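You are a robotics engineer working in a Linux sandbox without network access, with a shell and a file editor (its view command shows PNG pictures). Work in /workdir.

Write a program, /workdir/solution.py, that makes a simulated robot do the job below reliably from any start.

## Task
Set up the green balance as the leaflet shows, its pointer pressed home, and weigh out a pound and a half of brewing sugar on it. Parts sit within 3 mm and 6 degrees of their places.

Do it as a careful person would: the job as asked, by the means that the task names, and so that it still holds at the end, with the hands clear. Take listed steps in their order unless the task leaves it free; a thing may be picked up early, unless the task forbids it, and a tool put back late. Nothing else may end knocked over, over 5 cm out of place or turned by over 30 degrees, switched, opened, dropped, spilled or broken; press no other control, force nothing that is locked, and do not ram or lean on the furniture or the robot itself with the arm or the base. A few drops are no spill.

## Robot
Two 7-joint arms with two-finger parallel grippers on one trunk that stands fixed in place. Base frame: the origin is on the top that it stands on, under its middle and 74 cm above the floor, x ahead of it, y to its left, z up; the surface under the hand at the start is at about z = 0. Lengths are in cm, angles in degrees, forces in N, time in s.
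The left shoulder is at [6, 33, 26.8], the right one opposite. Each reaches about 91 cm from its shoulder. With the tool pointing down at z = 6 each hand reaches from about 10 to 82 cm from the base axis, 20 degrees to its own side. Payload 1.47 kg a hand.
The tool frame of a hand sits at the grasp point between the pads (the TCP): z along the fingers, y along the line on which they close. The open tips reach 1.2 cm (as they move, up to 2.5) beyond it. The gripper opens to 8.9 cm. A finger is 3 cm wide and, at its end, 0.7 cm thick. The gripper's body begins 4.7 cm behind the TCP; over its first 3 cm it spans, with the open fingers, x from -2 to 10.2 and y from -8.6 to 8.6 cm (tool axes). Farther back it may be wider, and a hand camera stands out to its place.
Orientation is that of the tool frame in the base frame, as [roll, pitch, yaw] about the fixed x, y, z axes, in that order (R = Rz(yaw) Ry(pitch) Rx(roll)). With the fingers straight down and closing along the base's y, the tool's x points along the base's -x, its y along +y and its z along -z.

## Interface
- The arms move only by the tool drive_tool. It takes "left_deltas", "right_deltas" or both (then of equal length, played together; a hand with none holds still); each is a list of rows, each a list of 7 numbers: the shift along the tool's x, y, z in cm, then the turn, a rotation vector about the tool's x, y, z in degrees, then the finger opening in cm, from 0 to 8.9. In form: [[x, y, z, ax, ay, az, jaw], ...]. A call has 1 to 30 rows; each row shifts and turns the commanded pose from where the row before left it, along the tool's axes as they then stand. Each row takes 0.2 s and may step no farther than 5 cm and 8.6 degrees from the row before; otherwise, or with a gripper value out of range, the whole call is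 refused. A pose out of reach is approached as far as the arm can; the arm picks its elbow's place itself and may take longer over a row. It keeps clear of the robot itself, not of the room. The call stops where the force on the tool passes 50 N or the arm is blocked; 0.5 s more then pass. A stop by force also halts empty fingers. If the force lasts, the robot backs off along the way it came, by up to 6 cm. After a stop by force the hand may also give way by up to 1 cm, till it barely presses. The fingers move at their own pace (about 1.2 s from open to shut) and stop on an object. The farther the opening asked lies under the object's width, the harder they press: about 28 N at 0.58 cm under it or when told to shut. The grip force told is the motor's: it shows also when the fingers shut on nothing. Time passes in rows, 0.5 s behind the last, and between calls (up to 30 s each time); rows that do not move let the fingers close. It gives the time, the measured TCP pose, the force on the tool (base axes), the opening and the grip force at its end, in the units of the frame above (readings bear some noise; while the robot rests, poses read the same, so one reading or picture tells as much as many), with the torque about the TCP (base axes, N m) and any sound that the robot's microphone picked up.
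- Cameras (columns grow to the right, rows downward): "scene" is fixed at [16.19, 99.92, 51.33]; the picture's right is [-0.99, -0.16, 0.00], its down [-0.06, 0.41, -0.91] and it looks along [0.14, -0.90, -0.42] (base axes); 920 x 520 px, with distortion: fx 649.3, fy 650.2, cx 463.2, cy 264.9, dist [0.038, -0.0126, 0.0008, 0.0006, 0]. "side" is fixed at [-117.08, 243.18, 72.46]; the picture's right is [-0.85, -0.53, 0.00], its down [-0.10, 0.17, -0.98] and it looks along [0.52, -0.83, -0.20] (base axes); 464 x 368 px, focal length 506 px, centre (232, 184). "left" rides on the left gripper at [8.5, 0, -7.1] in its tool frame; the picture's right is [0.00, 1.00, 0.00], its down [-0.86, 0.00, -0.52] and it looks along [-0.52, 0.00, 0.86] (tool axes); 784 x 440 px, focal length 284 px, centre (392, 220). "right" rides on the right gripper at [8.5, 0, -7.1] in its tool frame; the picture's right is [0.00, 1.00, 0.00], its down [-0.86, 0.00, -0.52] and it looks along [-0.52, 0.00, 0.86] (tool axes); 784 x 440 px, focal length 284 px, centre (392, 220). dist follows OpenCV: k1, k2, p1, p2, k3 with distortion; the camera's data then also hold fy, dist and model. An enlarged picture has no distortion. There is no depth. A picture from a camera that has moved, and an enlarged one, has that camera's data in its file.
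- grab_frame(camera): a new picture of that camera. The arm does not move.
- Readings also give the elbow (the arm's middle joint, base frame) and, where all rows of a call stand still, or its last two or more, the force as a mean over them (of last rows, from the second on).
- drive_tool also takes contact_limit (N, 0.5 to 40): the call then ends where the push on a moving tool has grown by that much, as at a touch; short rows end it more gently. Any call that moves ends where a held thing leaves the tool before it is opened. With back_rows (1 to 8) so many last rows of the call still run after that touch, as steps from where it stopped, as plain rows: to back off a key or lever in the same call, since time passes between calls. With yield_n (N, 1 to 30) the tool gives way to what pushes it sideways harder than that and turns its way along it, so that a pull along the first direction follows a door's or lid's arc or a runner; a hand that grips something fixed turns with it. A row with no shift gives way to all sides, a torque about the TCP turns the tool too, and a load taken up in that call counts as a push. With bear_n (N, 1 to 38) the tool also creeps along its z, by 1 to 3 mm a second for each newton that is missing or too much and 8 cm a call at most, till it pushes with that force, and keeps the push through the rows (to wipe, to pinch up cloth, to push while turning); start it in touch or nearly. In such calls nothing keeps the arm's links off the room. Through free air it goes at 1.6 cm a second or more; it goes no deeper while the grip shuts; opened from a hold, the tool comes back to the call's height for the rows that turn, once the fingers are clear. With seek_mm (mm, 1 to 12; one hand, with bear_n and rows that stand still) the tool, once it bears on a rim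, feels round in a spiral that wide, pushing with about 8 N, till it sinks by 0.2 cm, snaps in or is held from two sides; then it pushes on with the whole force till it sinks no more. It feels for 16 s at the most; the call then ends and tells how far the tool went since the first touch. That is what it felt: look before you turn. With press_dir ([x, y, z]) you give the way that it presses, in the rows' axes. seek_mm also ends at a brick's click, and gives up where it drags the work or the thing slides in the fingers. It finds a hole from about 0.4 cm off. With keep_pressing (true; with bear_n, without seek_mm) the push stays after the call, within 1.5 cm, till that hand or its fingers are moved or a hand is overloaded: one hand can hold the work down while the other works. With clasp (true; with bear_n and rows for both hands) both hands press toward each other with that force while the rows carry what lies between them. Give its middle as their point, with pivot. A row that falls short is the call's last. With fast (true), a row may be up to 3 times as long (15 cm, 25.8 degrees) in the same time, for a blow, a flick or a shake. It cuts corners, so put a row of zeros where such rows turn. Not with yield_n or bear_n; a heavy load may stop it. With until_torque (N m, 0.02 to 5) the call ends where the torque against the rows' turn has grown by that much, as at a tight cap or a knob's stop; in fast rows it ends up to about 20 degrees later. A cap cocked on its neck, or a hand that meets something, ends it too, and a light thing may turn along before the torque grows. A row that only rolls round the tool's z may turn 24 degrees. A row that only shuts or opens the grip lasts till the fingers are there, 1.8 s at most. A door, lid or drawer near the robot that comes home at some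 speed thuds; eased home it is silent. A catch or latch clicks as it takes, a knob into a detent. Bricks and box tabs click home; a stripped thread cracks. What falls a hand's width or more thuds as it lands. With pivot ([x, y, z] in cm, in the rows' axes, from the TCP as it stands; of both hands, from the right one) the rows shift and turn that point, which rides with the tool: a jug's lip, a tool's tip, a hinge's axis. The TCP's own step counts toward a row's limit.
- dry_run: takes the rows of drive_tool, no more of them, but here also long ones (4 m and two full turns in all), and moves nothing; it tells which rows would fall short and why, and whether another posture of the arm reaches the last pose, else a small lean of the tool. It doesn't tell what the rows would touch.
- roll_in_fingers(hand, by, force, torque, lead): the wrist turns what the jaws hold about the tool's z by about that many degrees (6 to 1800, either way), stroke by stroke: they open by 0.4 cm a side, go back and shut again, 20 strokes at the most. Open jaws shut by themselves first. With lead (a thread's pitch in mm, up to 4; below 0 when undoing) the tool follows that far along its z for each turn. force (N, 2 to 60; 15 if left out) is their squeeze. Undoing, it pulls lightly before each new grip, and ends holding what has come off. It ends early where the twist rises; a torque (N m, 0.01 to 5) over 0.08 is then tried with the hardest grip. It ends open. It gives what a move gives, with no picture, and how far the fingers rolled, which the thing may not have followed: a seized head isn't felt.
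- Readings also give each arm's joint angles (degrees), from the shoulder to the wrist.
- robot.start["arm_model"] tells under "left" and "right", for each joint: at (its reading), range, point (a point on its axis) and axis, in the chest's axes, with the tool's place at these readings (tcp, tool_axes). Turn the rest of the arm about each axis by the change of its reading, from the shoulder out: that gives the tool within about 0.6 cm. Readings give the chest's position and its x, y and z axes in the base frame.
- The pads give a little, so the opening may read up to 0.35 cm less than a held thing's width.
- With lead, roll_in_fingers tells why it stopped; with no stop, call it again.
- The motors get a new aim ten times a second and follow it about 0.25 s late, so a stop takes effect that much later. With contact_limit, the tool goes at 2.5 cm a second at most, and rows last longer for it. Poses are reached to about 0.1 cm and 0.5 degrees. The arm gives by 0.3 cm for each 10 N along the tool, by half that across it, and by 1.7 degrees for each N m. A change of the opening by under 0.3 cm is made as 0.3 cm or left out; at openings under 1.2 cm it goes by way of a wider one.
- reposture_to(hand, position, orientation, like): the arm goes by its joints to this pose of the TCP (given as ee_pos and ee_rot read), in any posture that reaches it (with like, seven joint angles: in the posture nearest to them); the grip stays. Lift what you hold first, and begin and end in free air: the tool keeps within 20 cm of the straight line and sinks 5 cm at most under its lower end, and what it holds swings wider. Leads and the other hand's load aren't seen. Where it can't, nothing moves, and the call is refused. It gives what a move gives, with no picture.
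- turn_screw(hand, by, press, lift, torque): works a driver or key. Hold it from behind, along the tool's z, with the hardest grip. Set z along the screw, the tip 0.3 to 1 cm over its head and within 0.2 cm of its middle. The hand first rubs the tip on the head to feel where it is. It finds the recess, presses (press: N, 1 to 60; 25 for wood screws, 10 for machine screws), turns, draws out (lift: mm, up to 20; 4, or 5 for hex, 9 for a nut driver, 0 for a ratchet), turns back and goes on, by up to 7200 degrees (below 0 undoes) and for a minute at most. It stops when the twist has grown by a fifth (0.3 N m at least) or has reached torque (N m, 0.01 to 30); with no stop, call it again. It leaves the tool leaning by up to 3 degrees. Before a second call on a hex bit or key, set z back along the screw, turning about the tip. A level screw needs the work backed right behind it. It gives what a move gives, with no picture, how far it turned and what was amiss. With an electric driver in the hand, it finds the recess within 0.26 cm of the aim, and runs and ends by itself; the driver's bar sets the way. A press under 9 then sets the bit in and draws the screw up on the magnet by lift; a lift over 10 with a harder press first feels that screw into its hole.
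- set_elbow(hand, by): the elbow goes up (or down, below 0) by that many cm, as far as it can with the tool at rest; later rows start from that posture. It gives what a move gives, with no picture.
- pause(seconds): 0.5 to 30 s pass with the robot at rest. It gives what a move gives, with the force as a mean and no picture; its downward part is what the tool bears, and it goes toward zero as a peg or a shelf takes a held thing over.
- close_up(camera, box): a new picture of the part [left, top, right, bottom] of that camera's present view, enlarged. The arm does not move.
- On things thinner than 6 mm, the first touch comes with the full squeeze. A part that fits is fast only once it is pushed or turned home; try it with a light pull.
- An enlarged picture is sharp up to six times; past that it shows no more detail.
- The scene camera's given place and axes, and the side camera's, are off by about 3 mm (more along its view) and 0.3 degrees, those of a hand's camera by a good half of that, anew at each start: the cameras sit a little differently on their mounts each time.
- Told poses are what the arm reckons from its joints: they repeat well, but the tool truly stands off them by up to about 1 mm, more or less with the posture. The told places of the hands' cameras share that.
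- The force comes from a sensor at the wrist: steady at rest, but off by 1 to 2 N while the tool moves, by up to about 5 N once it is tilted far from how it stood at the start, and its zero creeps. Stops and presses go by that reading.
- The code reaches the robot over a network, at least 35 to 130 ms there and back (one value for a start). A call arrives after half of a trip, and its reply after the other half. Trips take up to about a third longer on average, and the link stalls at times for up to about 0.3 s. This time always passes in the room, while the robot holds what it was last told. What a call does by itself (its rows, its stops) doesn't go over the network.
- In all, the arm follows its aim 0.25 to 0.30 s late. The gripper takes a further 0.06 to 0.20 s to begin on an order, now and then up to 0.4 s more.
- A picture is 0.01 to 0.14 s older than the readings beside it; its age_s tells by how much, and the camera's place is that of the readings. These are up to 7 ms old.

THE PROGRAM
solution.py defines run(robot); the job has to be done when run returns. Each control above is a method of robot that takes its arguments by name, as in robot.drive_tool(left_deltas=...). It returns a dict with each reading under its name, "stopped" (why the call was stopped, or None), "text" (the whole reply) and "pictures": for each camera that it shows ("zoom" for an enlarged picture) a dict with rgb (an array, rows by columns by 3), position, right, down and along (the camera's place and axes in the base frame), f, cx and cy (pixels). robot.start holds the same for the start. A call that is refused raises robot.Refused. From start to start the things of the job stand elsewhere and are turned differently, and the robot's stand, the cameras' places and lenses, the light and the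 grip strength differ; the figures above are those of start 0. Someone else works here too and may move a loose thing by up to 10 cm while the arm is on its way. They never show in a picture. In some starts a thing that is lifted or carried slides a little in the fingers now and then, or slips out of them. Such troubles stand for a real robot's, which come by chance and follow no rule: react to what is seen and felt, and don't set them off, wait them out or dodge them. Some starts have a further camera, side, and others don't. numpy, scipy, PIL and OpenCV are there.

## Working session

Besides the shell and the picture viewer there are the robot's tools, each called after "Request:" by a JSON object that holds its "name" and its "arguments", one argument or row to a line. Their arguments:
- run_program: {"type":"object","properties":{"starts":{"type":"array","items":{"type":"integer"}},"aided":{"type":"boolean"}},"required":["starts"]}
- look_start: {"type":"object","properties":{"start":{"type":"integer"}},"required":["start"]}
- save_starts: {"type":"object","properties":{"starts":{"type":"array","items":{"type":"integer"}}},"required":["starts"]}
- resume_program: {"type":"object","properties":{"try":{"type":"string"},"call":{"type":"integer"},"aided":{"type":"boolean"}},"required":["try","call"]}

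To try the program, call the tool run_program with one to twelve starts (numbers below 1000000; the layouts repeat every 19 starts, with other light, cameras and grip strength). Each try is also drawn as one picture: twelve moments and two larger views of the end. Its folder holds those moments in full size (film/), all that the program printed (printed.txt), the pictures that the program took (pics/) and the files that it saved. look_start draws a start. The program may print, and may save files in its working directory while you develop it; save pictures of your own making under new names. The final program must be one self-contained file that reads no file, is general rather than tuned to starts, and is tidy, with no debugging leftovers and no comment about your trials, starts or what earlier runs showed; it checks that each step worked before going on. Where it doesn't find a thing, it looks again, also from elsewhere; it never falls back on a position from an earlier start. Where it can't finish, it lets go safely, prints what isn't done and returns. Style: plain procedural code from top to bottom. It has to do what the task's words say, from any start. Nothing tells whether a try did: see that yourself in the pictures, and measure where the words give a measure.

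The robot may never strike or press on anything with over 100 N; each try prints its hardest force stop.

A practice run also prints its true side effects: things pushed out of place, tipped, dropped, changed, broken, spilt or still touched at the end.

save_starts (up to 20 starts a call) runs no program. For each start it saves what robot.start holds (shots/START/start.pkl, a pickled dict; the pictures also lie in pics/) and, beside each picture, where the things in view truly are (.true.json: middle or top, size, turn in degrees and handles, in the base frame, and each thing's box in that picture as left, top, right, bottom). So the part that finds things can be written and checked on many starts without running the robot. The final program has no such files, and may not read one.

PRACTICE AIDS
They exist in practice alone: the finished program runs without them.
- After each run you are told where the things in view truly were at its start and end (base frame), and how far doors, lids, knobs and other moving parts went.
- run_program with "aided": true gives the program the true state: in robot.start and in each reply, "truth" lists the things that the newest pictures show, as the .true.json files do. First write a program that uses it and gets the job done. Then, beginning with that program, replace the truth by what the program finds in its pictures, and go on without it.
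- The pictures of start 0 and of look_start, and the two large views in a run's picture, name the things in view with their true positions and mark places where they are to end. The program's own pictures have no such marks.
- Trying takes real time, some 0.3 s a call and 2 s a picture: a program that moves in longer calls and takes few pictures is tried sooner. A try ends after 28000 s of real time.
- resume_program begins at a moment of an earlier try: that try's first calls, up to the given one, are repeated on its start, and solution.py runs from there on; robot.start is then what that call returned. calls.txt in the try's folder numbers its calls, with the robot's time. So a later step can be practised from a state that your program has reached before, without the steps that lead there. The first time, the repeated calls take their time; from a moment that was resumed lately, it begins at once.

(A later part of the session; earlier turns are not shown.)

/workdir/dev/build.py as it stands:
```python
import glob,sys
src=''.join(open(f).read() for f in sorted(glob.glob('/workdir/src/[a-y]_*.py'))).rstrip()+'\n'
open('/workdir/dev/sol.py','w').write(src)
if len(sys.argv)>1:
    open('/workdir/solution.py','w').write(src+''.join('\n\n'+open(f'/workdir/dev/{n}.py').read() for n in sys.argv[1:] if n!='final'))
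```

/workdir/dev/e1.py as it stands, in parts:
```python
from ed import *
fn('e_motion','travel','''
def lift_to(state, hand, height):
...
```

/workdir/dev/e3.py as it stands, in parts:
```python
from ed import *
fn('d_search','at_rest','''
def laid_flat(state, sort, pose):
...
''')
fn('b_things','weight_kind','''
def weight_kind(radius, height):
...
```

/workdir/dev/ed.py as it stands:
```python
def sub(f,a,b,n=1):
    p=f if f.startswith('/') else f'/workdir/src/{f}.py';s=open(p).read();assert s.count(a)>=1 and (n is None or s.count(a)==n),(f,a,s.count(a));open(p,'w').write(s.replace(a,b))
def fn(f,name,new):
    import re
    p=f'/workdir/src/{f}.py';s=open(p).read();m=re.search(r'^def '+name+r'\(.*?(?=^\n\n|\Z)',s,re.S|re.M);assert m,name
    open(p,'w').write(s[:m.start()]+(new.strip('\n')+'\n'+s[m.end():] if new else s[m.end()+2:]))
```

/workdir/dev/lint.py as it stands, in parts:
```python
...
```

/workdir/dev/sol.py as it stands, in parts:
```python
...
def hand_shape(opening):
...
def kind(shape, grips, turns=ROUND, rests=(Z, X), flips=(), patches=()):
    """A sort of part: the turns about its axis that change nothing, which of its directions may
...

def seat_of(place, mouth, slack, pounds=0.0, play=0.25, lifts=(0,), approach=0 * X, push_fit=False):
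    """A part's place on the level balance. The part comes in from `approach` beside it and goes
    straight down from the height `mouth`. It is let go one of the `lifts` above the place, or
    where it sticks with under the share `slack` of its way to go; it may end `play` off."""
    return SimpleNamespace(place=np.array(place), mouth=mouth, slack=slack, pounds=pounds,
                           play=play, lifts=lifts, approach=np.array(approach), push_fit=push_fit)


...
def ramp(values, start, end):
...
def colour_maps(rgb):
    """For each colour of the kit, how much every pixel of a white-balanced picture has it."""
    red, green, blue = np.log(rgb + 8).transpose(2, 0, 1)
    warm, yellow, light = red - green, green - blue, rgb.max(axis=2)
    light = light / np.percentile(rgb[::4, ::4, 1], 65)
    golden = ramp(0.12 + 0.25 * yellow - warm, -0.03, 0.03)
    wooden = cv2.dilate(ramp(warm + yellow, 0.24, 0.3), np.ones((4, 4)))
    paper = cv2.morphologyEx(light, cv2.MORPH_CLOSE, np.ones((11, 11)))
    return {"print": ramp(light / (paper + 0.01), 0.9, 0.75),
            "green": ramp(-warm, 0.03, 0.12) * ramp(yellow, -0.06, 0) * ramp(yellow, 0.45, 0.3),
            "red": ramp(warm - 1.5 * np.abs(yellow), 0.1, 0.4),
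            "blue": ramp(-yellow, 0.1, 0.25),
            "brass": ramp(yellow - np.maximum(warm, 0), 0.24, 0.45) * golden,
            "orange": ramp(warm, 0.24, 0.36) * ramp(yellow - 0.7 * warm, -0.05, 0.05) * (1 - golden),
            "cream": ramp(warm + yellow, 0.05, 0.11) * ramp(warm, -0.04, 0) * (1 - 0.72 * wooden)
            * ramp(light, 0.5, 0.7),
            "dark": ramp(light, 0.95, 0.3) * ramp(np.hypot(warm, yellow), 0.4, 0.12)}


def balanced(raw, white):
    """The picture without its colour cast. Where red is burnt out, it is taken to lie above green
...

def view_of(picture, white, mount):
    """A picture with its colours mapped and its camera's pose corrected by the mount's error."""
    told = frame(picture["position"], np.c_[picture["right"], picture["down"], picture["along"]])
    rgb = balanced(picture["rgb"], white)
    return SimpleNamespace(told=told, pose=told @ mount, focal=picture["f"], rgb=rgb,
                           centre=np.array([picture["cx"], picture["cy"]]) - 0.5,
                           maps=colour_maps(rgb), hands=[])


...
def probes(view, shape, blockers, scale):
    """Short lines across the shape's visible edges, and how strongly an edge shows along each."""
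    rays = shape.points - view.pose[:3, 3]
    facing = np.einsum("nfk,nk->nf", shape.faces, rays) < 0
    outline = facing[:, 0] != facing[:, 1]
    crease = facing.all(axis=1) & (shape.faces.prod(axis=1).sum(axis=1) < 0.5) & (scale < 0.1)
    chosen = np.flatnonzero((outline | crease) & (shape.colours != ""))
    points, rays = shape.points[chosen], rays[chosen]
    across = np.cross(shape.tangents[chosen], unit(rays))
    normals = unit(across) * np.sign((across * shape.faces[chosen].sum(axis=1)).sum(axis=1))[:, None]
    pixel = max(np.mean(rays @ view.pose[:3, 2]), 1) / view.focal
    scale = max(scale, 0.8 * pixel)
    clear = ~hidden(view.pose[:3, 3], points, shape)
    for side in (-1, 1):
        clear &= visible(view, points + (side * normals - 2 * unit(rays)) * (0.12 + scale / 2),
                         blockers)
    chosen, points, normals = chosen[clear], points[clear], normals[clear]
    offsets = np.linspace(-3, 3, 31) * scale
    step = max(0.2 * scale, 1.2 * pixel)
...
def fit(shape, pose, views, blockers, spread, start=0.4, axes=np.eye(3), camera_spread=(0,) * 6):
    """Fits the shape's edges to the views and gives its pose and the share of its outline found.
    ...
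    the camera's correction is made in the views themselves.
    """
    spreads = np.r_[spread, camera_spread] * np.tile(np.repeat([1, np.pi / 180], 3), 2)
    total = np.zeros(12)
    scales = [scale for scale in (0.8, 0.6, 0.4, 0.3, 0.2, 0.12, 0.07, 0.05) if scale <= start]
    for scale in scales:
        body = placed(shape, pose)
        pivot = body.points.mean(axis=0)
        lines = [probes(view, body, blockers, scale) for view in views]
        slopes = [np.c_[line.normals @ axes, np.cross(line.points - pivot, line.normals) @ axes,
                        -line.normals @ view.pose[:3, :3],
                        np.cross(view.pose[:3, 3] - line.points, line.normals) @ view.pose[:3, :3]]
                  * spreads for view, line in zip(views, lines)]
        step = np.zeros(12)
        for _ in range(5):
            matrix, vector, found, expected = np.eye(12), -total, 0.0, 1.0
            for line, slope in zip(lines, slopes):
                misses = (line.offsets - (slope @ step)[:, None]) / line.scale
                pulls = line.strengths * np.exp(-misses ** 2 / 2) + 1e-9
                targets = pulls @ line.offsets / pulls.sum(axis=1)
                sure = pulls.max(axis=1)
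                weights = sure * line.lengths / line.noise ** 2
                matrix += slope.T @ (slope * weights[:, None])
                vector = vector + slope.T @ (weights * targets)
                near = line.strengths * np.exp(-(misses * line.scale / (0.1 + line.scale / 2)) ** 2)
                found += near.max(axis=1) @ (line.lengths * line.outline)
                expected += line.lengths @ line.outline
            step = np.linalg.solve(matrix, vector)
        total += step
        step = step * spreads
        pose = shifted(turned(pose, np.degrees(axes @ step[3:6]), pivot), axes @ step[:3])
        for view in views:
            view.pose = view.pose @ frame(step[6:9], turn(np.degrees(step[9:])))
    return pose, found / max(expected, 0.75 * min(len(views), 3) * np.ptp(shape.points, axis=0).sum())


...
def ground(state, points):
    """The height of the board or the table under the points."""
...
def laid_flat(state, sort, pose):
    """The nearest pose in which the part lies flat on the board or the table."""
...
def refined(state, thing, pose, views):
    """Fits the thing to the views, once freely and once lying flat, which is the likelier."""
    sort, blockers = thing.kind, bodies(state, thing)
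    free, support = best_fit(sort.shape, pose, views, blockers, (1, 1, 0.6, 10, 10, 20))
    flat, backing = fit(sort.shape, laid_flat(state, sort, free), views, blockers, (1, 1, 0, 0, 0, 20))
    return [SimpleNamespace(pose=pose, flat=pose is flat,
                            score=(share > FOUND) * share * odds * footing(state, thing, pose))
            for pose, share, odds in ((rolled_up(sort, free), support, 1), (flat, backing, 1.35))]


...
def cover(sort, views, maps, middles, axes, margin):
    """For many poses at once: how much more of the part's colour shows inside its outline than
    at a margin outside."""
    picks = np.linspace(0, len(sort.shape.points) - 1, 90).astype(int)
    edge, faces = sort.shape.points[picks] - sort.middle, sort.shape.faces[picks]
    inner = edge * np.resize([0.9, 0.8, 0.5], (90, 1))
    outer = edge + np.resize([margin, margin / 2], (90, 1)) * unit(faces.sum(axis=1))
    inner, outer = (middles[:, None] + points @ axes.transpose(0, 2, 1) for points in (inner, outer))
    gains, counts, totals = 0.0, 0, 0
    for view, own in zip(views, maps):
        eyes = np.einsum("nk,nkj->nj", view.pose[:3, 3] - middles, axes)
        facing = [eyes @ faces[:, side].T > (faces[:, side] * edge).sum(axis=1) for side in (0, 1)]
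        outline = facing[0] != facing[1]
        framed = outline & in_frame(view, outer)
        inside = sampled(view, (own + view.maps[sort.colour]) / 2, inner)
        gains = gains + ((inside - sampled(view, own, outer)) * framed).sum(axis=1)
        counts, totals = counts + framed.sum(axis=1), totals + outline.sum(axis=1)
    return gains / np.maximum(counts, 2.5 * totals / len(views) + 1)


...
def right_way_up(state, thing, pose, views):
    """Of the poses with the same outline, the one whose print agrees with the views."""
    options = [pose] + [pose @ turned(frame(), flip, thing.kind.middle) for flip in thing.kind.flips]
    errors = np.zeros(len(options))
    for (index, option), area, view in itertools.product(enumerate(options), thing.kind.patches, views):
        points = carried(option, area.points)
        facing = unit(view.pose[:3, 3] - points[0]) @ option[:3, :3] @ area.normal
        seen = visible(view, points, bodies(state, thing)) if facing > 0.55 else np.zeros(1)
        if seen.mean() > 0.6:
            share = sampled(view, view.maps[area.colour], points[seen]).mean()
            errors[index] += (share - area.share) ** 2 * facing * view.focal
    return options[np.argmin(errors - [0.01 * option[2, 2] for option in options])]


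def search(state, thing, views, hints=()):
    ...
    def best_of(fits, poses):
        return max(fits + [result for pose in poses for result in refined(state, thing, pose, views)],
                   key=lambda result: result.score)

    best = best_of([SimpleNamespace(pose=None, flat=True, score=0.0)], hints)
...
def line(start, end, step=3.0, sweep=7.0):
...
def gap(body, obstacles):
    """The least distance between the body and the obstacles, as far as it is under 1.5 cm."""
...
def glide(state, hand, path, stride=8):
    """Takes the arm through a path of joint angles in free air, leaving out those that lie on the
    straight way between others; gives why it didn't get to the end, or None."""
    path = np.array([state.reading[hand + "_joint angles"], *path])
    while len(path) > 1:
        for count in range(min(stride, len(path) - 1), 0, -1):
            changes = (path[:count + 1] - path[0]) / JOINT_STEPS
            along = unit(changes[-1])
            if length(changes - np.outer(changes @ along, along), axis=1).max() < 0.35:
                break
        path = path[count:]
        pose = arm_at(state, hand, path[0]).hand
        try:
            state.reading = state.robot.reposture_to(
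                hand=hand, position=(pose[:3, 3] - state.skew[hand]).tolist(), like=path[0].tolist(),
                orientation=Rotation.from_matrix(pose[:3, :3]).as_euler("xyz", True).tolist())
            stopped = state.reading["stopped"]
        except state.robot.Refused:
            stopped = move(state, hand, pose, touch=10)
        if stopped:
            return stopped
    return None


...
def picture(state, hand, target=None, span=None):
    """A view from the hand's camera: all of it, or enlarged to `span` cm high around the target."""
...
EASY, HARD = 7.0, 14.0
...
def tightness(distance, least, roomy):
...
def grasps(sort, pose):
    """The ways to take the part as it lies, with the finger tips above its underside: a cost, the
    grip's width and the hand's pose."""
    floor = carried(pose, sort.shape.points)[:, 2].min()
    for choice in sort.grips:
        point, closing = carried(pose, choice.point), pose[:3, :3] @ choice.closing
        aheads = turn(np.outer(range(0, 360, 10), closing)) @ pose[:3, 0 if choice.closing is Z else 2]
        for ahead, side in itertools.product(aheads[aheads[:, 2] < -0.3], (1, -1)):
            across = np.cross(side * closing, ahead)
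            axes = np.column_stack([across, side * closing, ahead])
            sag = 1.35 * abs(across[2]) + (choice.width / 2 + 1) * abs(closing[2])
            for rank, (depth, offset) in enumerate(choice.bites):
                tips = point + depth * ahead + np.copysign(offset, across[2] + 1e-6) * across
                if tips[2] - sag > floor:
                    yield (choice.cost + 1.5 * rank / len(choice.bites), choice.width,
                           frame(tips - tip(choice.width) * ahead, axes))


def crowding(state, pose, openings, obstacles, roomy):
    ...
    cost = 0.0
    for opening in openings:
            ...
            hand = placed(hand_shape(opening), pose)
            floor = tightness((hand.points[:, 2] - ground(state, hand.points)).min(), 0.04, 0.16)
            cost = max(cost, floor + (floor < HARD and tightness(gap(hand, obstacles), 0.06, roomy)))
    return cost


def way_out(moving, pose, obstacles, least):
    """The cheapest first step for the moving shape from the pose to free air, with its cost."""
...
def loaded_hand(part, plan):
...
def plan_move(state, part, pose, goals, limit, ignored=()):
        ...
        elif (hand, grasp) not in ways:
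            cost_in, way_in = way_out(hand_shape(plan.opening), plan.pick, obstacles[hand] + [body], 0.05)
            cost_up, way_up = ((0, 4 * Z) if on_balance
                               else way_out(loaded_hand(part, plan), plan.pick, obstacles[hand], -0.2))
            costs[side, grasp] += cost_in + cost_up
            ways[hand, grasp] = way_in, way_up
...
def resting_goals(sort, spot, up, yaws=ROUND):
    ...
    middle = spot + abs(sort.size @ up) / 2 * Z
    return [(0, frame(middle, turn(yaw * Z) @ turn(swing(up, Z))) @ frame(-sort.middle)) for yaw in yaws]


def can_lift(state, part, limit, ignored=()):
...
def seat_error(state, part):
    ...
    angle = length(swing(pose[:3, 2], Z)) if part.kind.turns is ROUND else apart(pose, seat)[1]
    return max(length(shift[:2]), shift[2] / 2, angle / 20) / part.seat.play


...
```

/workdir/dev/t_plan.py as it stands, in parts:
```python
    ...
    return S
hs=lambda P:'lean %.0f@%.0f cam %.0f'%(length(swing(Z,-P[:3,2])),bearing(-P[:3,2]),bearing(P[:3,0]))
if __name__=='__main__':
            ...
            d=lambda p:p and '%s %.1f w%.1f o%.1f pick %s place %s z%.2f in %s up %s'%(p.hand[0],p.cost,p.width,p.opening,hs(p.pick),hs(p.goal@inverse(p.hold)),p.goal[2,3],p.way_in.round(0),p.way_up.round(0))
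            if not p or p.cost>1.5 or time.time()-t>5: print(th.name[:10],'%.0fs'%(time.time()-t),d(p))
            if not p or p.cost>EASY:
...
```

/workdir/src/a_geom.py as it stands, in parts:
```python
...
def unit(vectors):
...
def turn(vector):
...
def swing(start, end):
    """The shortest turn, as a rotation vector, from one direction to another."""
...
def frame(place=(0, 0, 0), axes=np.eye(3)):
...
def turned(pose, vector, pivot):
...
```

```bash
cd /workdir/dev; cat > e_tmp.py <<'EOF'
from ed import *
sub('c_vision','''            "orange": ramp(warm, 0.24, 0.36) * ramp(yellow - 0.7 * warm, -0.05, 0.05) * (1 - golden),
''','''            "orange": ramp(warm, 0.24, 0.36) * ramp(yellow - 0.7 * warm, -0.05, 0.05)
            * (1 - golden),
''')
sub('c_vision','''    normals = unit(across) * np.sign((across * shape.faces[chosen].sum(axis=1)).sum(axis=1))[:, None]
''','''    outward = shape.faces[chosen].sum(axis=1)
    normals = unit(across) * np.sign((across * outward).sum(axis=1))[:, None]
''')
sub('c_vision','''    return pose, found / max(expected, 0.75 * min(len(views), 3) * np.ptp(shape.points, axis=0).sum())
''','''    least = 0.75 * min(len(views), 3) * np.ptp(shape.points, axis=0).sum()
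    return pose, found / max(expected, least)
''')
sub('c_vision','''        lines = [probes(view, body, blockers, scale) for view in views]
        slopes = [np.c_[line.normals @ axes, np.cross(line.points - pivot, line.normals) @ axes,
                        -line.normals @ view.pose[:3, :3],
                        np.cross(view.pose[:3, 3] - line.points, line.normals) @ view.pose[:3, :3]]
                  * spreads for view, line in zip(views, lines)]
''','''        edges = [probes(view, body, blockers, scale) for view in views]
        slopes = [np.c_[edge.normals @ axes, np.cross(edge.points - pivot, edge.normals) @ axes,
                        -edge.normals @ view.pose[:3, :3],
                        np.cross(view.pose[:3, 3] - edge.points, edge.normals) @ view.pose[:3, :3]]
                  * spreads for view, edge in zip(views, edges)]
''')
sub('c_vision','''            for line, slope in zip(lines, slopes):
                misses = (line.offsets - (slope @ step)[:, None]) / line.scale
                pulls = line.strengths * np.exp(-misses ** 2 / 2) + 1e-9
                targets = pulls @ line.offsets / pulls.sum(axis=1)
                sure = pulls.max(axis=1)
                weights = sure * line.lengths / line.noise ** 2
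''','''            for edge, slope in zip(edges, slopes):
                misses = (edge.offsets - (slope @ step)[:, None]) / edge.scale
                pulls = edge.strengths * np.exp(-misses ** 2 / 2) + 1e-9
                targets = pulls @ edge.offsets / pulls.sum(axis=1)
                weights = pulls.max(axis=1) * edge.lengths / edge.noise ** 2
''')
sub('c_vision','''                near = line.strengths * np.exp(-(misses * line.scale / (0.1 + line.scale / 2)) ** 2)
                found += near.max(axis=1) @ (line.lengths * line.outline)
                expected += line.lengths @ line.outline
''','''                near = edge.strengths * np.exp(-(misses * edge.scale / (0.1 + edge.scale / 2)) ** 2)
                found += near.max(axis=1) @ (edge.lengths * edge.outline)
                expected += edge.lengths @ edge.outline
''')
sub('c_vision','''def view_of(picture, white, mount):
    """A picture with its colours mapped and its camera's pose corrected by the mount's error."""
    told = frame(picture["position"], np.c_[picture["right"], picture["down"], picture["along"]])
    rgb = balanced(picture["rgb"], white)
    return SimpleNamespace(told=told, pose=told @ mount, focal=picture["f"], rgb=rgb,
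                           centre=np.array([picture["cx"], picture["cy"]]) - 0.5,
''','''def view_of(taken, white, mount):
    """A picture with its colours mapped and its camera's pose corrected by the mount's error."""
    told = frame(taken["position"], np.c_[taken["right"], taken["down"], taken["along"]])
    rgb = balanced(taken["rgb"], white)
    return SimpleNamespace(told=told, pose=told @ mount, focal=taken["f"], rgb=rgb,
                           centre=np.array([taken["cx"], taken["cy"]]) - 0.5,
''')
sub('b_things','''def seat_of(place, mouth, slack, pounds=0.0, play=0.25, lifts=(0,), approach=0 * X, push_fit=False):''','''def seat_of(place, mouth, slack, pounds=0, leeway=0.25, lifts=(0,), approach=0 * X, push_fit=False):''')
sub('b_things','''it may end `play` off."""
    return SimpleNamespace(place=np.array(place), mouth=mouth, slack=slack, pounds=pounds,
                           play=play, lifts=lifts, approach=np.array(approach), push_fit=push_fit)''','''it may end `leeway` off."""
    return SimpleNamespace(place=np.array(place), mouth=mouth, slack=slack, pounds=pounds,
                           leeway=leeway, lifts=lifts, approach=np.array(approach),
                           push_fit=push_fit)''')
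sub('h_steps','seat.play','seat.leeway',2)
sub('d_search','''    flat, backing = fit(sort.shape, laid_flat(state, sort, free), views, blockers, (1, 1, 0, 0, 0, 20))
''','''    flat, backing = fit(sort.shape, laid_flat(state, sort, free), views, blockers,
                        (1, 1, 0, 0, 0, 20))
''')
sub('d_search','''    inner, outer = (middles[:, None] + points @ axes.transpose(0, 2, 1) for points in (inner, outer))
''','''    inner, outer = (middles[:, None] + points @ axes.swapaxes(1, 2) for points in (inner, outer))
''')
sub('d_search','''    options = [pose] + [pose @ turned(frame(), flip, thing.kind.middle) for flip in thing.kind.flips]
    errors = np.zeros(len(options))
    for (index, option), area, view in itertools.product(enumerate(options), thing.kind.patches, views):
''','''    sort = thing.kind
    options = [pose] + [pose @ turned(frame(), flip, sort.middle) for flip in sort.flips]
    errors = np.zeros(len(options))
    for (index, option), area, view in itertools.product(enumerate(options), sort.patches, views):
''')
sub('d_search','''        return max(fits + [result for pose in poses for result in refined(state, thing, pose, views)],
                   key=lambda result: result.score)
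''','''        more = [result for pose in poses for result in refined(state, thing, pose, views)]
        return max(fits + more, key=lambda result: result.score)
''')
sub('e_motion','''                hand=hand, position=(pose[:3, 3] - state.skew[hand]).tolist(), like=path[0].tolist(),
                orientation=Rotation.from_matrix(pose[:3, :3]).as_euler("xyz", True).tolist())
''','''                hand=hand, position=(pose[:3, 3] - state.skew[hand]).tolist(),
                orientation=Rotation.from_matrix(pose[:3, :3]).as_euler("xyz", True).tolist(),
                like=path[0].tolist())
''')
sub('g_plan','''        aheads = turn(np.outer(range(0, 360, 10), closing)) @ pose[:3, 0 if choice.closing is Z else 2]
''','''        square = pose[:3, 0 if choice.closing is Z else 2]
        aheads = turn(np.outer(range(0, 360, 10), closing)) @ square
''')
sub('g_plan','''            floor = tightness((hand.points[:, 2] - ground(state, hand.points)).min(), 0.04, 0.16)
            cost = max(cost, floor + (floor < HARD and tightness(gap(hand, obstacles), 0.06, roomy)))
''','''            below = tightness((hand.points[:, 2] - ground(state, hand.points)).min(), 0.04, 0.16)
            around = tightness(gap(hand, obstacles), 0.06, roomy) if below < HARD else 0
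            cost = max(cost, below + around)
''')
sub('g_plan','''            cost_in, way_in = way_out(hand_shape(plan.opening), plan.pick, obstacles[hand] + [body], 0.05)
            cost_up, way_up = ((0, 4 * Z) if on_balance
                               else way_out(loaded_hand(part, plan), plan.pick, obstacles[hand], -0.2))
''','''            empty, loaded = hand_shape(plan.opening), loaded_hand(part, plan)
            cost_in, way_in = way_out(empty, plan.pick, obstacles[hand] + [body], 0.05)
            cost_up, way_up = ((0, 4 * Z) if on_balance
                               else way_out(loaded, plan.pick, obstacles[hand], -0.2))
''')
sub('g_plan','''    return [(0, frame(middle, turn(yaw * Z) @ turn(swing(up, Z))) @ frame(-sort.middle)) for yaw in yaws]
''','''    return [(0, frame(middle, turn(yaw * Z) @ turn(swing(up, Z))) @ frame(-sort.middle))
            for yaw in yaws]
''')
EOF
python e_tmp.py; python build.py dbg; python lint.py; sed -i 's/if not p or p.cost>1.5 or time.time()-t>5: print/if ALL or not p or p.cost>1.5 or time.time()-t>5: print/; s/^hs=lambda/import os;ALL=os.environ.get("ALL")\nhs=lambda/' t_plan.py; (ALL=1 timeout 500 python t_plan.py 0 1 2 9 > p1.txt 2>&1 &) ; ALL=1 timeout 500 python t_plan.py 15 16 18 7 > p2.txt 2>&1; sleep 20; cat p1.txt p2.txt | grep -v "pack\|first\|second\|third" | cut -c1-150
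```

```text
unused local coloured_points row
unused run
== 0
scale plat 0s l 0.0 w0.4 o2.6 pick lean 0@90 cam 90 place lean 0@90 cam 90 z8.40 in [0. 0. 4.] up [0. 0. 4.]
pointer 2s None
   relay 5s None None
   nudge 2s r 7.5 w0.0 o1.0 pick lean 50@-120 cam 60 place lean 50@-120 cam 60 z0.00 in [-2. -3.  3.] up [0. 0. 4.] [-2.5  -4.33  0.  ]
   clear pointer None
weight dis 0s l 0.6 w0.6 o2.8 pick lean 10@-92 cam 88 place lean 10@-120 cam 60 z9.25 in [0. 0. 4.] up [0. 0. 4.]
pan 0s r 1.2 w7.4 o8.9 pick lean 0@2 cam 2 place lean 0@-0 cam -0 z9.60 in [0. 0. 4.] up [0. 0. 4.]
one-pound  0s l 0.2 w5.8 o8.0 pick lean 0@-48 cam 132 place lean 0@-90 cam 90 z9.30 in [0. 0. 4.] up [0. 0. 4.]
half-pound 1s l 3.9 w4.6 o6.8 pick lean 40@97 cam -83 place lean 40@60 cam -120 z11.10 in [0. 0. 4.] up [0. 0. 4.]
   relay 0s r 4.8 w5.3 o7.5 pick lean 20@-27 cam -27 place lean 70@-135 cam 45 z0.00 in [0. 0. 4.] up [0. 0. 4.] [ 58.5 -31.    0. ]
== 1
scale plat 0s l 0.0 w0.4 o2.6 pick lean 0@90 cam 90 place lean 0@90 cam 90 z8.40 in [0. 0. 4.] up [0. 0. 4.]
pointer 2s None
   relay 13s r 9.5 w0.5 o1.4 pick lean 28@-168 cam -38 place lean 28@-2 cam 128 z1.63 in [0. 0. 4.] up [0. 0. 4.] [ 48.48 -30.98   1.63]
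weight dis 0s l 0.6 w0.6 o2.8 pick lean 10@-52 cam 128 place lean 10@-90 cam 90 z9.25 in [0. 0. 4.] up [0. 0. 4.]
pan 0s r 1.4 w7.4 o8.9 pick lean 0@1 cam -179 place lean 0@-0 cam 180 z9.60 in [0. 0. 4.] up [0. 0. 4.]
one-pound  0s l 0.2 w5.8 o8.0 pick lean 0@141 cam 141 place lean 0@90 cam 90 z9.30 in [0. 0. 4.] up [0. 0. 4.]
half-pound 0s l 0.0 w4.6 o6.8 pick lean 0@-74 cam 106 place lean 0@-120 cam 60 z11.10 in [0. 0. 4.] up [0. 0. 4.]
== 2
scale plat 0s l 0.0 w0.4 o2.6 pick lean 0@90 cam 90 place lean 0@90 cam 90 z8.40 in [0. 0. 4.] up [0. 0. 4.]
pointer 3s None
   relay 2s l 0.0 w1.4 o3.6 pick lean 0@-81 cam -27 place lean 0@-90 cam -0 z0.73 in [0. 0. 4.] up [0. 0. 4.] [54.3  42.    0.73]
weight dis 0s l 0.6 w0.6 o2.8 pick lean 10@-4 cam 176 place lean 10@-75 cam 105 z9.25 in [0. 0. 4.] up [0. 0. 4.]
pan 0s r 1.2 w7.4 o8.9 pick lean 0@-180 cam 180 place lean 0@-180 cam 180 z9.60 in [0. 0. 4.] up [0. 0. 4.]
one-pound  0s l 0.2 w5.8 o8.0 pick lean 0@-60 cam 120 place lean 0@-90 cam 90 z9.30 in [0. 0. 4.] up [0. 0. 4.]
half-pound 0s l 0.0 w4.6 o6.8 pick lean 0@-51 cam 129 place lean 0@-105 cam 75 z11.10 in [0. 0. 4.] up [0. 0. 4.]
== 9
scale plat 0s l 0.0 w0.4 o2.6 pick lean 0@90 cam 90 place lean 0@90 cam 90 z8.40 in [0. 0. 4.] up [0. 0. 4.]
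pointer 1s r 5.2 w0.5 o2.7 pick lean 20@111 cam 111 place lean 70@-120 cam 60 z7.55 in [0. 0. 4.] up [0. 0. 4.]
weight dis 1s l 0.4 w0.6 o2.8 pick lean 0@149 cam 149 place lean 0@90 cam 90 z9.60 in [0. 0. 4.] up [0. 0. 4.]
pan 0s r 1.2 w7.4 o8.9 pick lean 0@-180 cam 180 place lean 0@-180 cam 180 z9.60 in [0. 0. 4.] up [0. 0. 4.]
one-pound  0s l 0.2 w5.8 o8.0 pick lean 0@122 cam 122 place lean 0@90 cam 90 z9.30 in [0. 0. 4.] up [0. 0. 4.]
half-pound 0s l 0.9 w4.6 o6.8 pick lean 20@-21 cam 159 place lean 20@-90 cam 90 z11.10 in [0. 0. 4.] up [0. 0. 4.]
== 15
scale plat 0s l 0.0 w0.4 o2.6 pick lean 0@90 cam 90 place lean 0@90 cam 90 z8.40 in [0. 0. 4.] up [0. 0. 4.]
pointer 4s r 6.2 w0.5 o2.7 pick lean 30@-146 cam 34 place lean 60@165 cam 165 z7.55 in [0. 0. 4.] up [0. 0. 4.]
weight dis 0s l 0.4 w0.6 o2.8 pick lean 0@-36 cam 144 place lean 0@-90 cam 90 z9.60 in [0. 0. 4.] up [0. 0. 4.]
pan 0s r 2.7 w7.4 o8.9 pick lean 10@-98 cam 82 place lean 10@180 cam -0 z9.60 in [0. 0. 4.] up [0. 0. 4.]
one-pound  0s l 0.2 w5.8 o8.0 pick lean 0@-58 cam 122 place lean 0@-90 cam 90 z9.30 in [0. 0. 4.] up [0. 0. 4.]
half-pound 0s l 0.0 w4.6 o6.8 pick lean 0@-56 cam 124 place lean 0@-105 cam 75 z11.10 in [0. 0. 4.] up [0. 0. 4.]
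== 16
scale plat 0s l 0.1 w0.4 o2.6 pick lean 0@90 cam 90 place lean 0@90 cam 90 z8.40 in [0. 0. 4.] up [0. 0. 4.]
pointer 2s None
   relay 5s None None
   nudge 32s None None
weight dis 0s l 0.4 w0.6 o2.8 pick lean 0@-86 cam 94 place lean 0@-90 cam 90 z9.60 in [0. 0. 4.] up [0. 0. 4.]
pan 0s r 1.2 w7.4 o8.9 pick lean 0@-180 cam -0 place lean 0@-180 cam 0 z9.60 in [0. 0. 4.] up [0. 0. 4.]
one-pound  0s l 0.2 w5.8 o8.0 pick lean 0@-54 cam 126 place lean 0@-90 cam 90 z9.30 in [0. 0. 4.] up [0. 0. 4.]
half-pound 0s l 0.0 w4.6 o6.8 pick lean 0@131 cam 131 place lean 0@90 cam 90 z11.10 in [0. 0. 4.] up [0. 0. 4.]
== 18
scale plat 0s l 0.0 w0.4 o2.6 pick lean 0@90 cam 90 place lean 0@90 cam 90 z8.40 in [0. 0. 4.] up [0. 0. 4.]
pointer 2s r 6.8 w0.5 o1.4 pick lean 22@84 cam 114 place lean 70@160 cam -20 z7.55 in [0. 0. 4.] up [0. 2. 5.]
weight dis 1s l 0.4 w0.6 o2.8 pick lean 0@-41 cam 139 place lean 0@-90 cam 90 z9.60 in [0. 0. 4.] up [0. 0. 4.]
pan 0s r 1.2 w7.4 o8.9 pick lean 0@177 cam 177 place lean 0@180 cam 180 z9.60 in [0. 0. 4.] up [0. 0. 4.]
one-pound  0s l 0.2 w5.8 o8.0 pick lean 0@110 cam 110 place lean 0@90 cam 90 z9.30 in [0. 0. 4.] up [0. 0. 4.]
half-pound 0s l 0.1 w4.6 o6.8 pick lean 10@-54 cam 126 place lean 10@-105 cam 75 z11.10 in [0. 0. 4.] up [0. 0. 4.]
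== 7
scale plat 0s l 0.0 w0.4 o2.6 pick lean 0@90 cam 90 place lean 0@90 cam 90 z8.40 in [0. 0. 4.] up [0. 0. 4.]
pointer 1s l 4.6 w0.5 o2.7 pick lean 50@107 cam -73 place lean 40@-150 cam -150 z7.55 in [0. 0. 4.] up [0. 0. 4.]
weight dis 0s l 1.2 w0.6 o2.8 pick lean 10@-22 cam 158 place lean 10@165 cam -15 z9.25 in [0. 0. 4.] up [0. 0. 4.]
pan 0s r 1.3 w7.4 o8.9 pick lean 10@-13 cam 167 place lean 10@-0 cam -180 z9.60 in [0. 0. 4.] up [0. 0. 4.]
one-pound  0s l 0.2 w5.8 o8.0 pick lean 0@121 cam 121 place lean 0@90 cam 90 z9.30 in [0. 0. 4.] up [0. 0. 4.]
half-pound 0s l 0.0 w4.6 o6.8 pick lean 0@-40 cam 140 place lean 0@-90 cam 90 z11.10 in [0. 0. 4.] up [0. 0. 4.]
```

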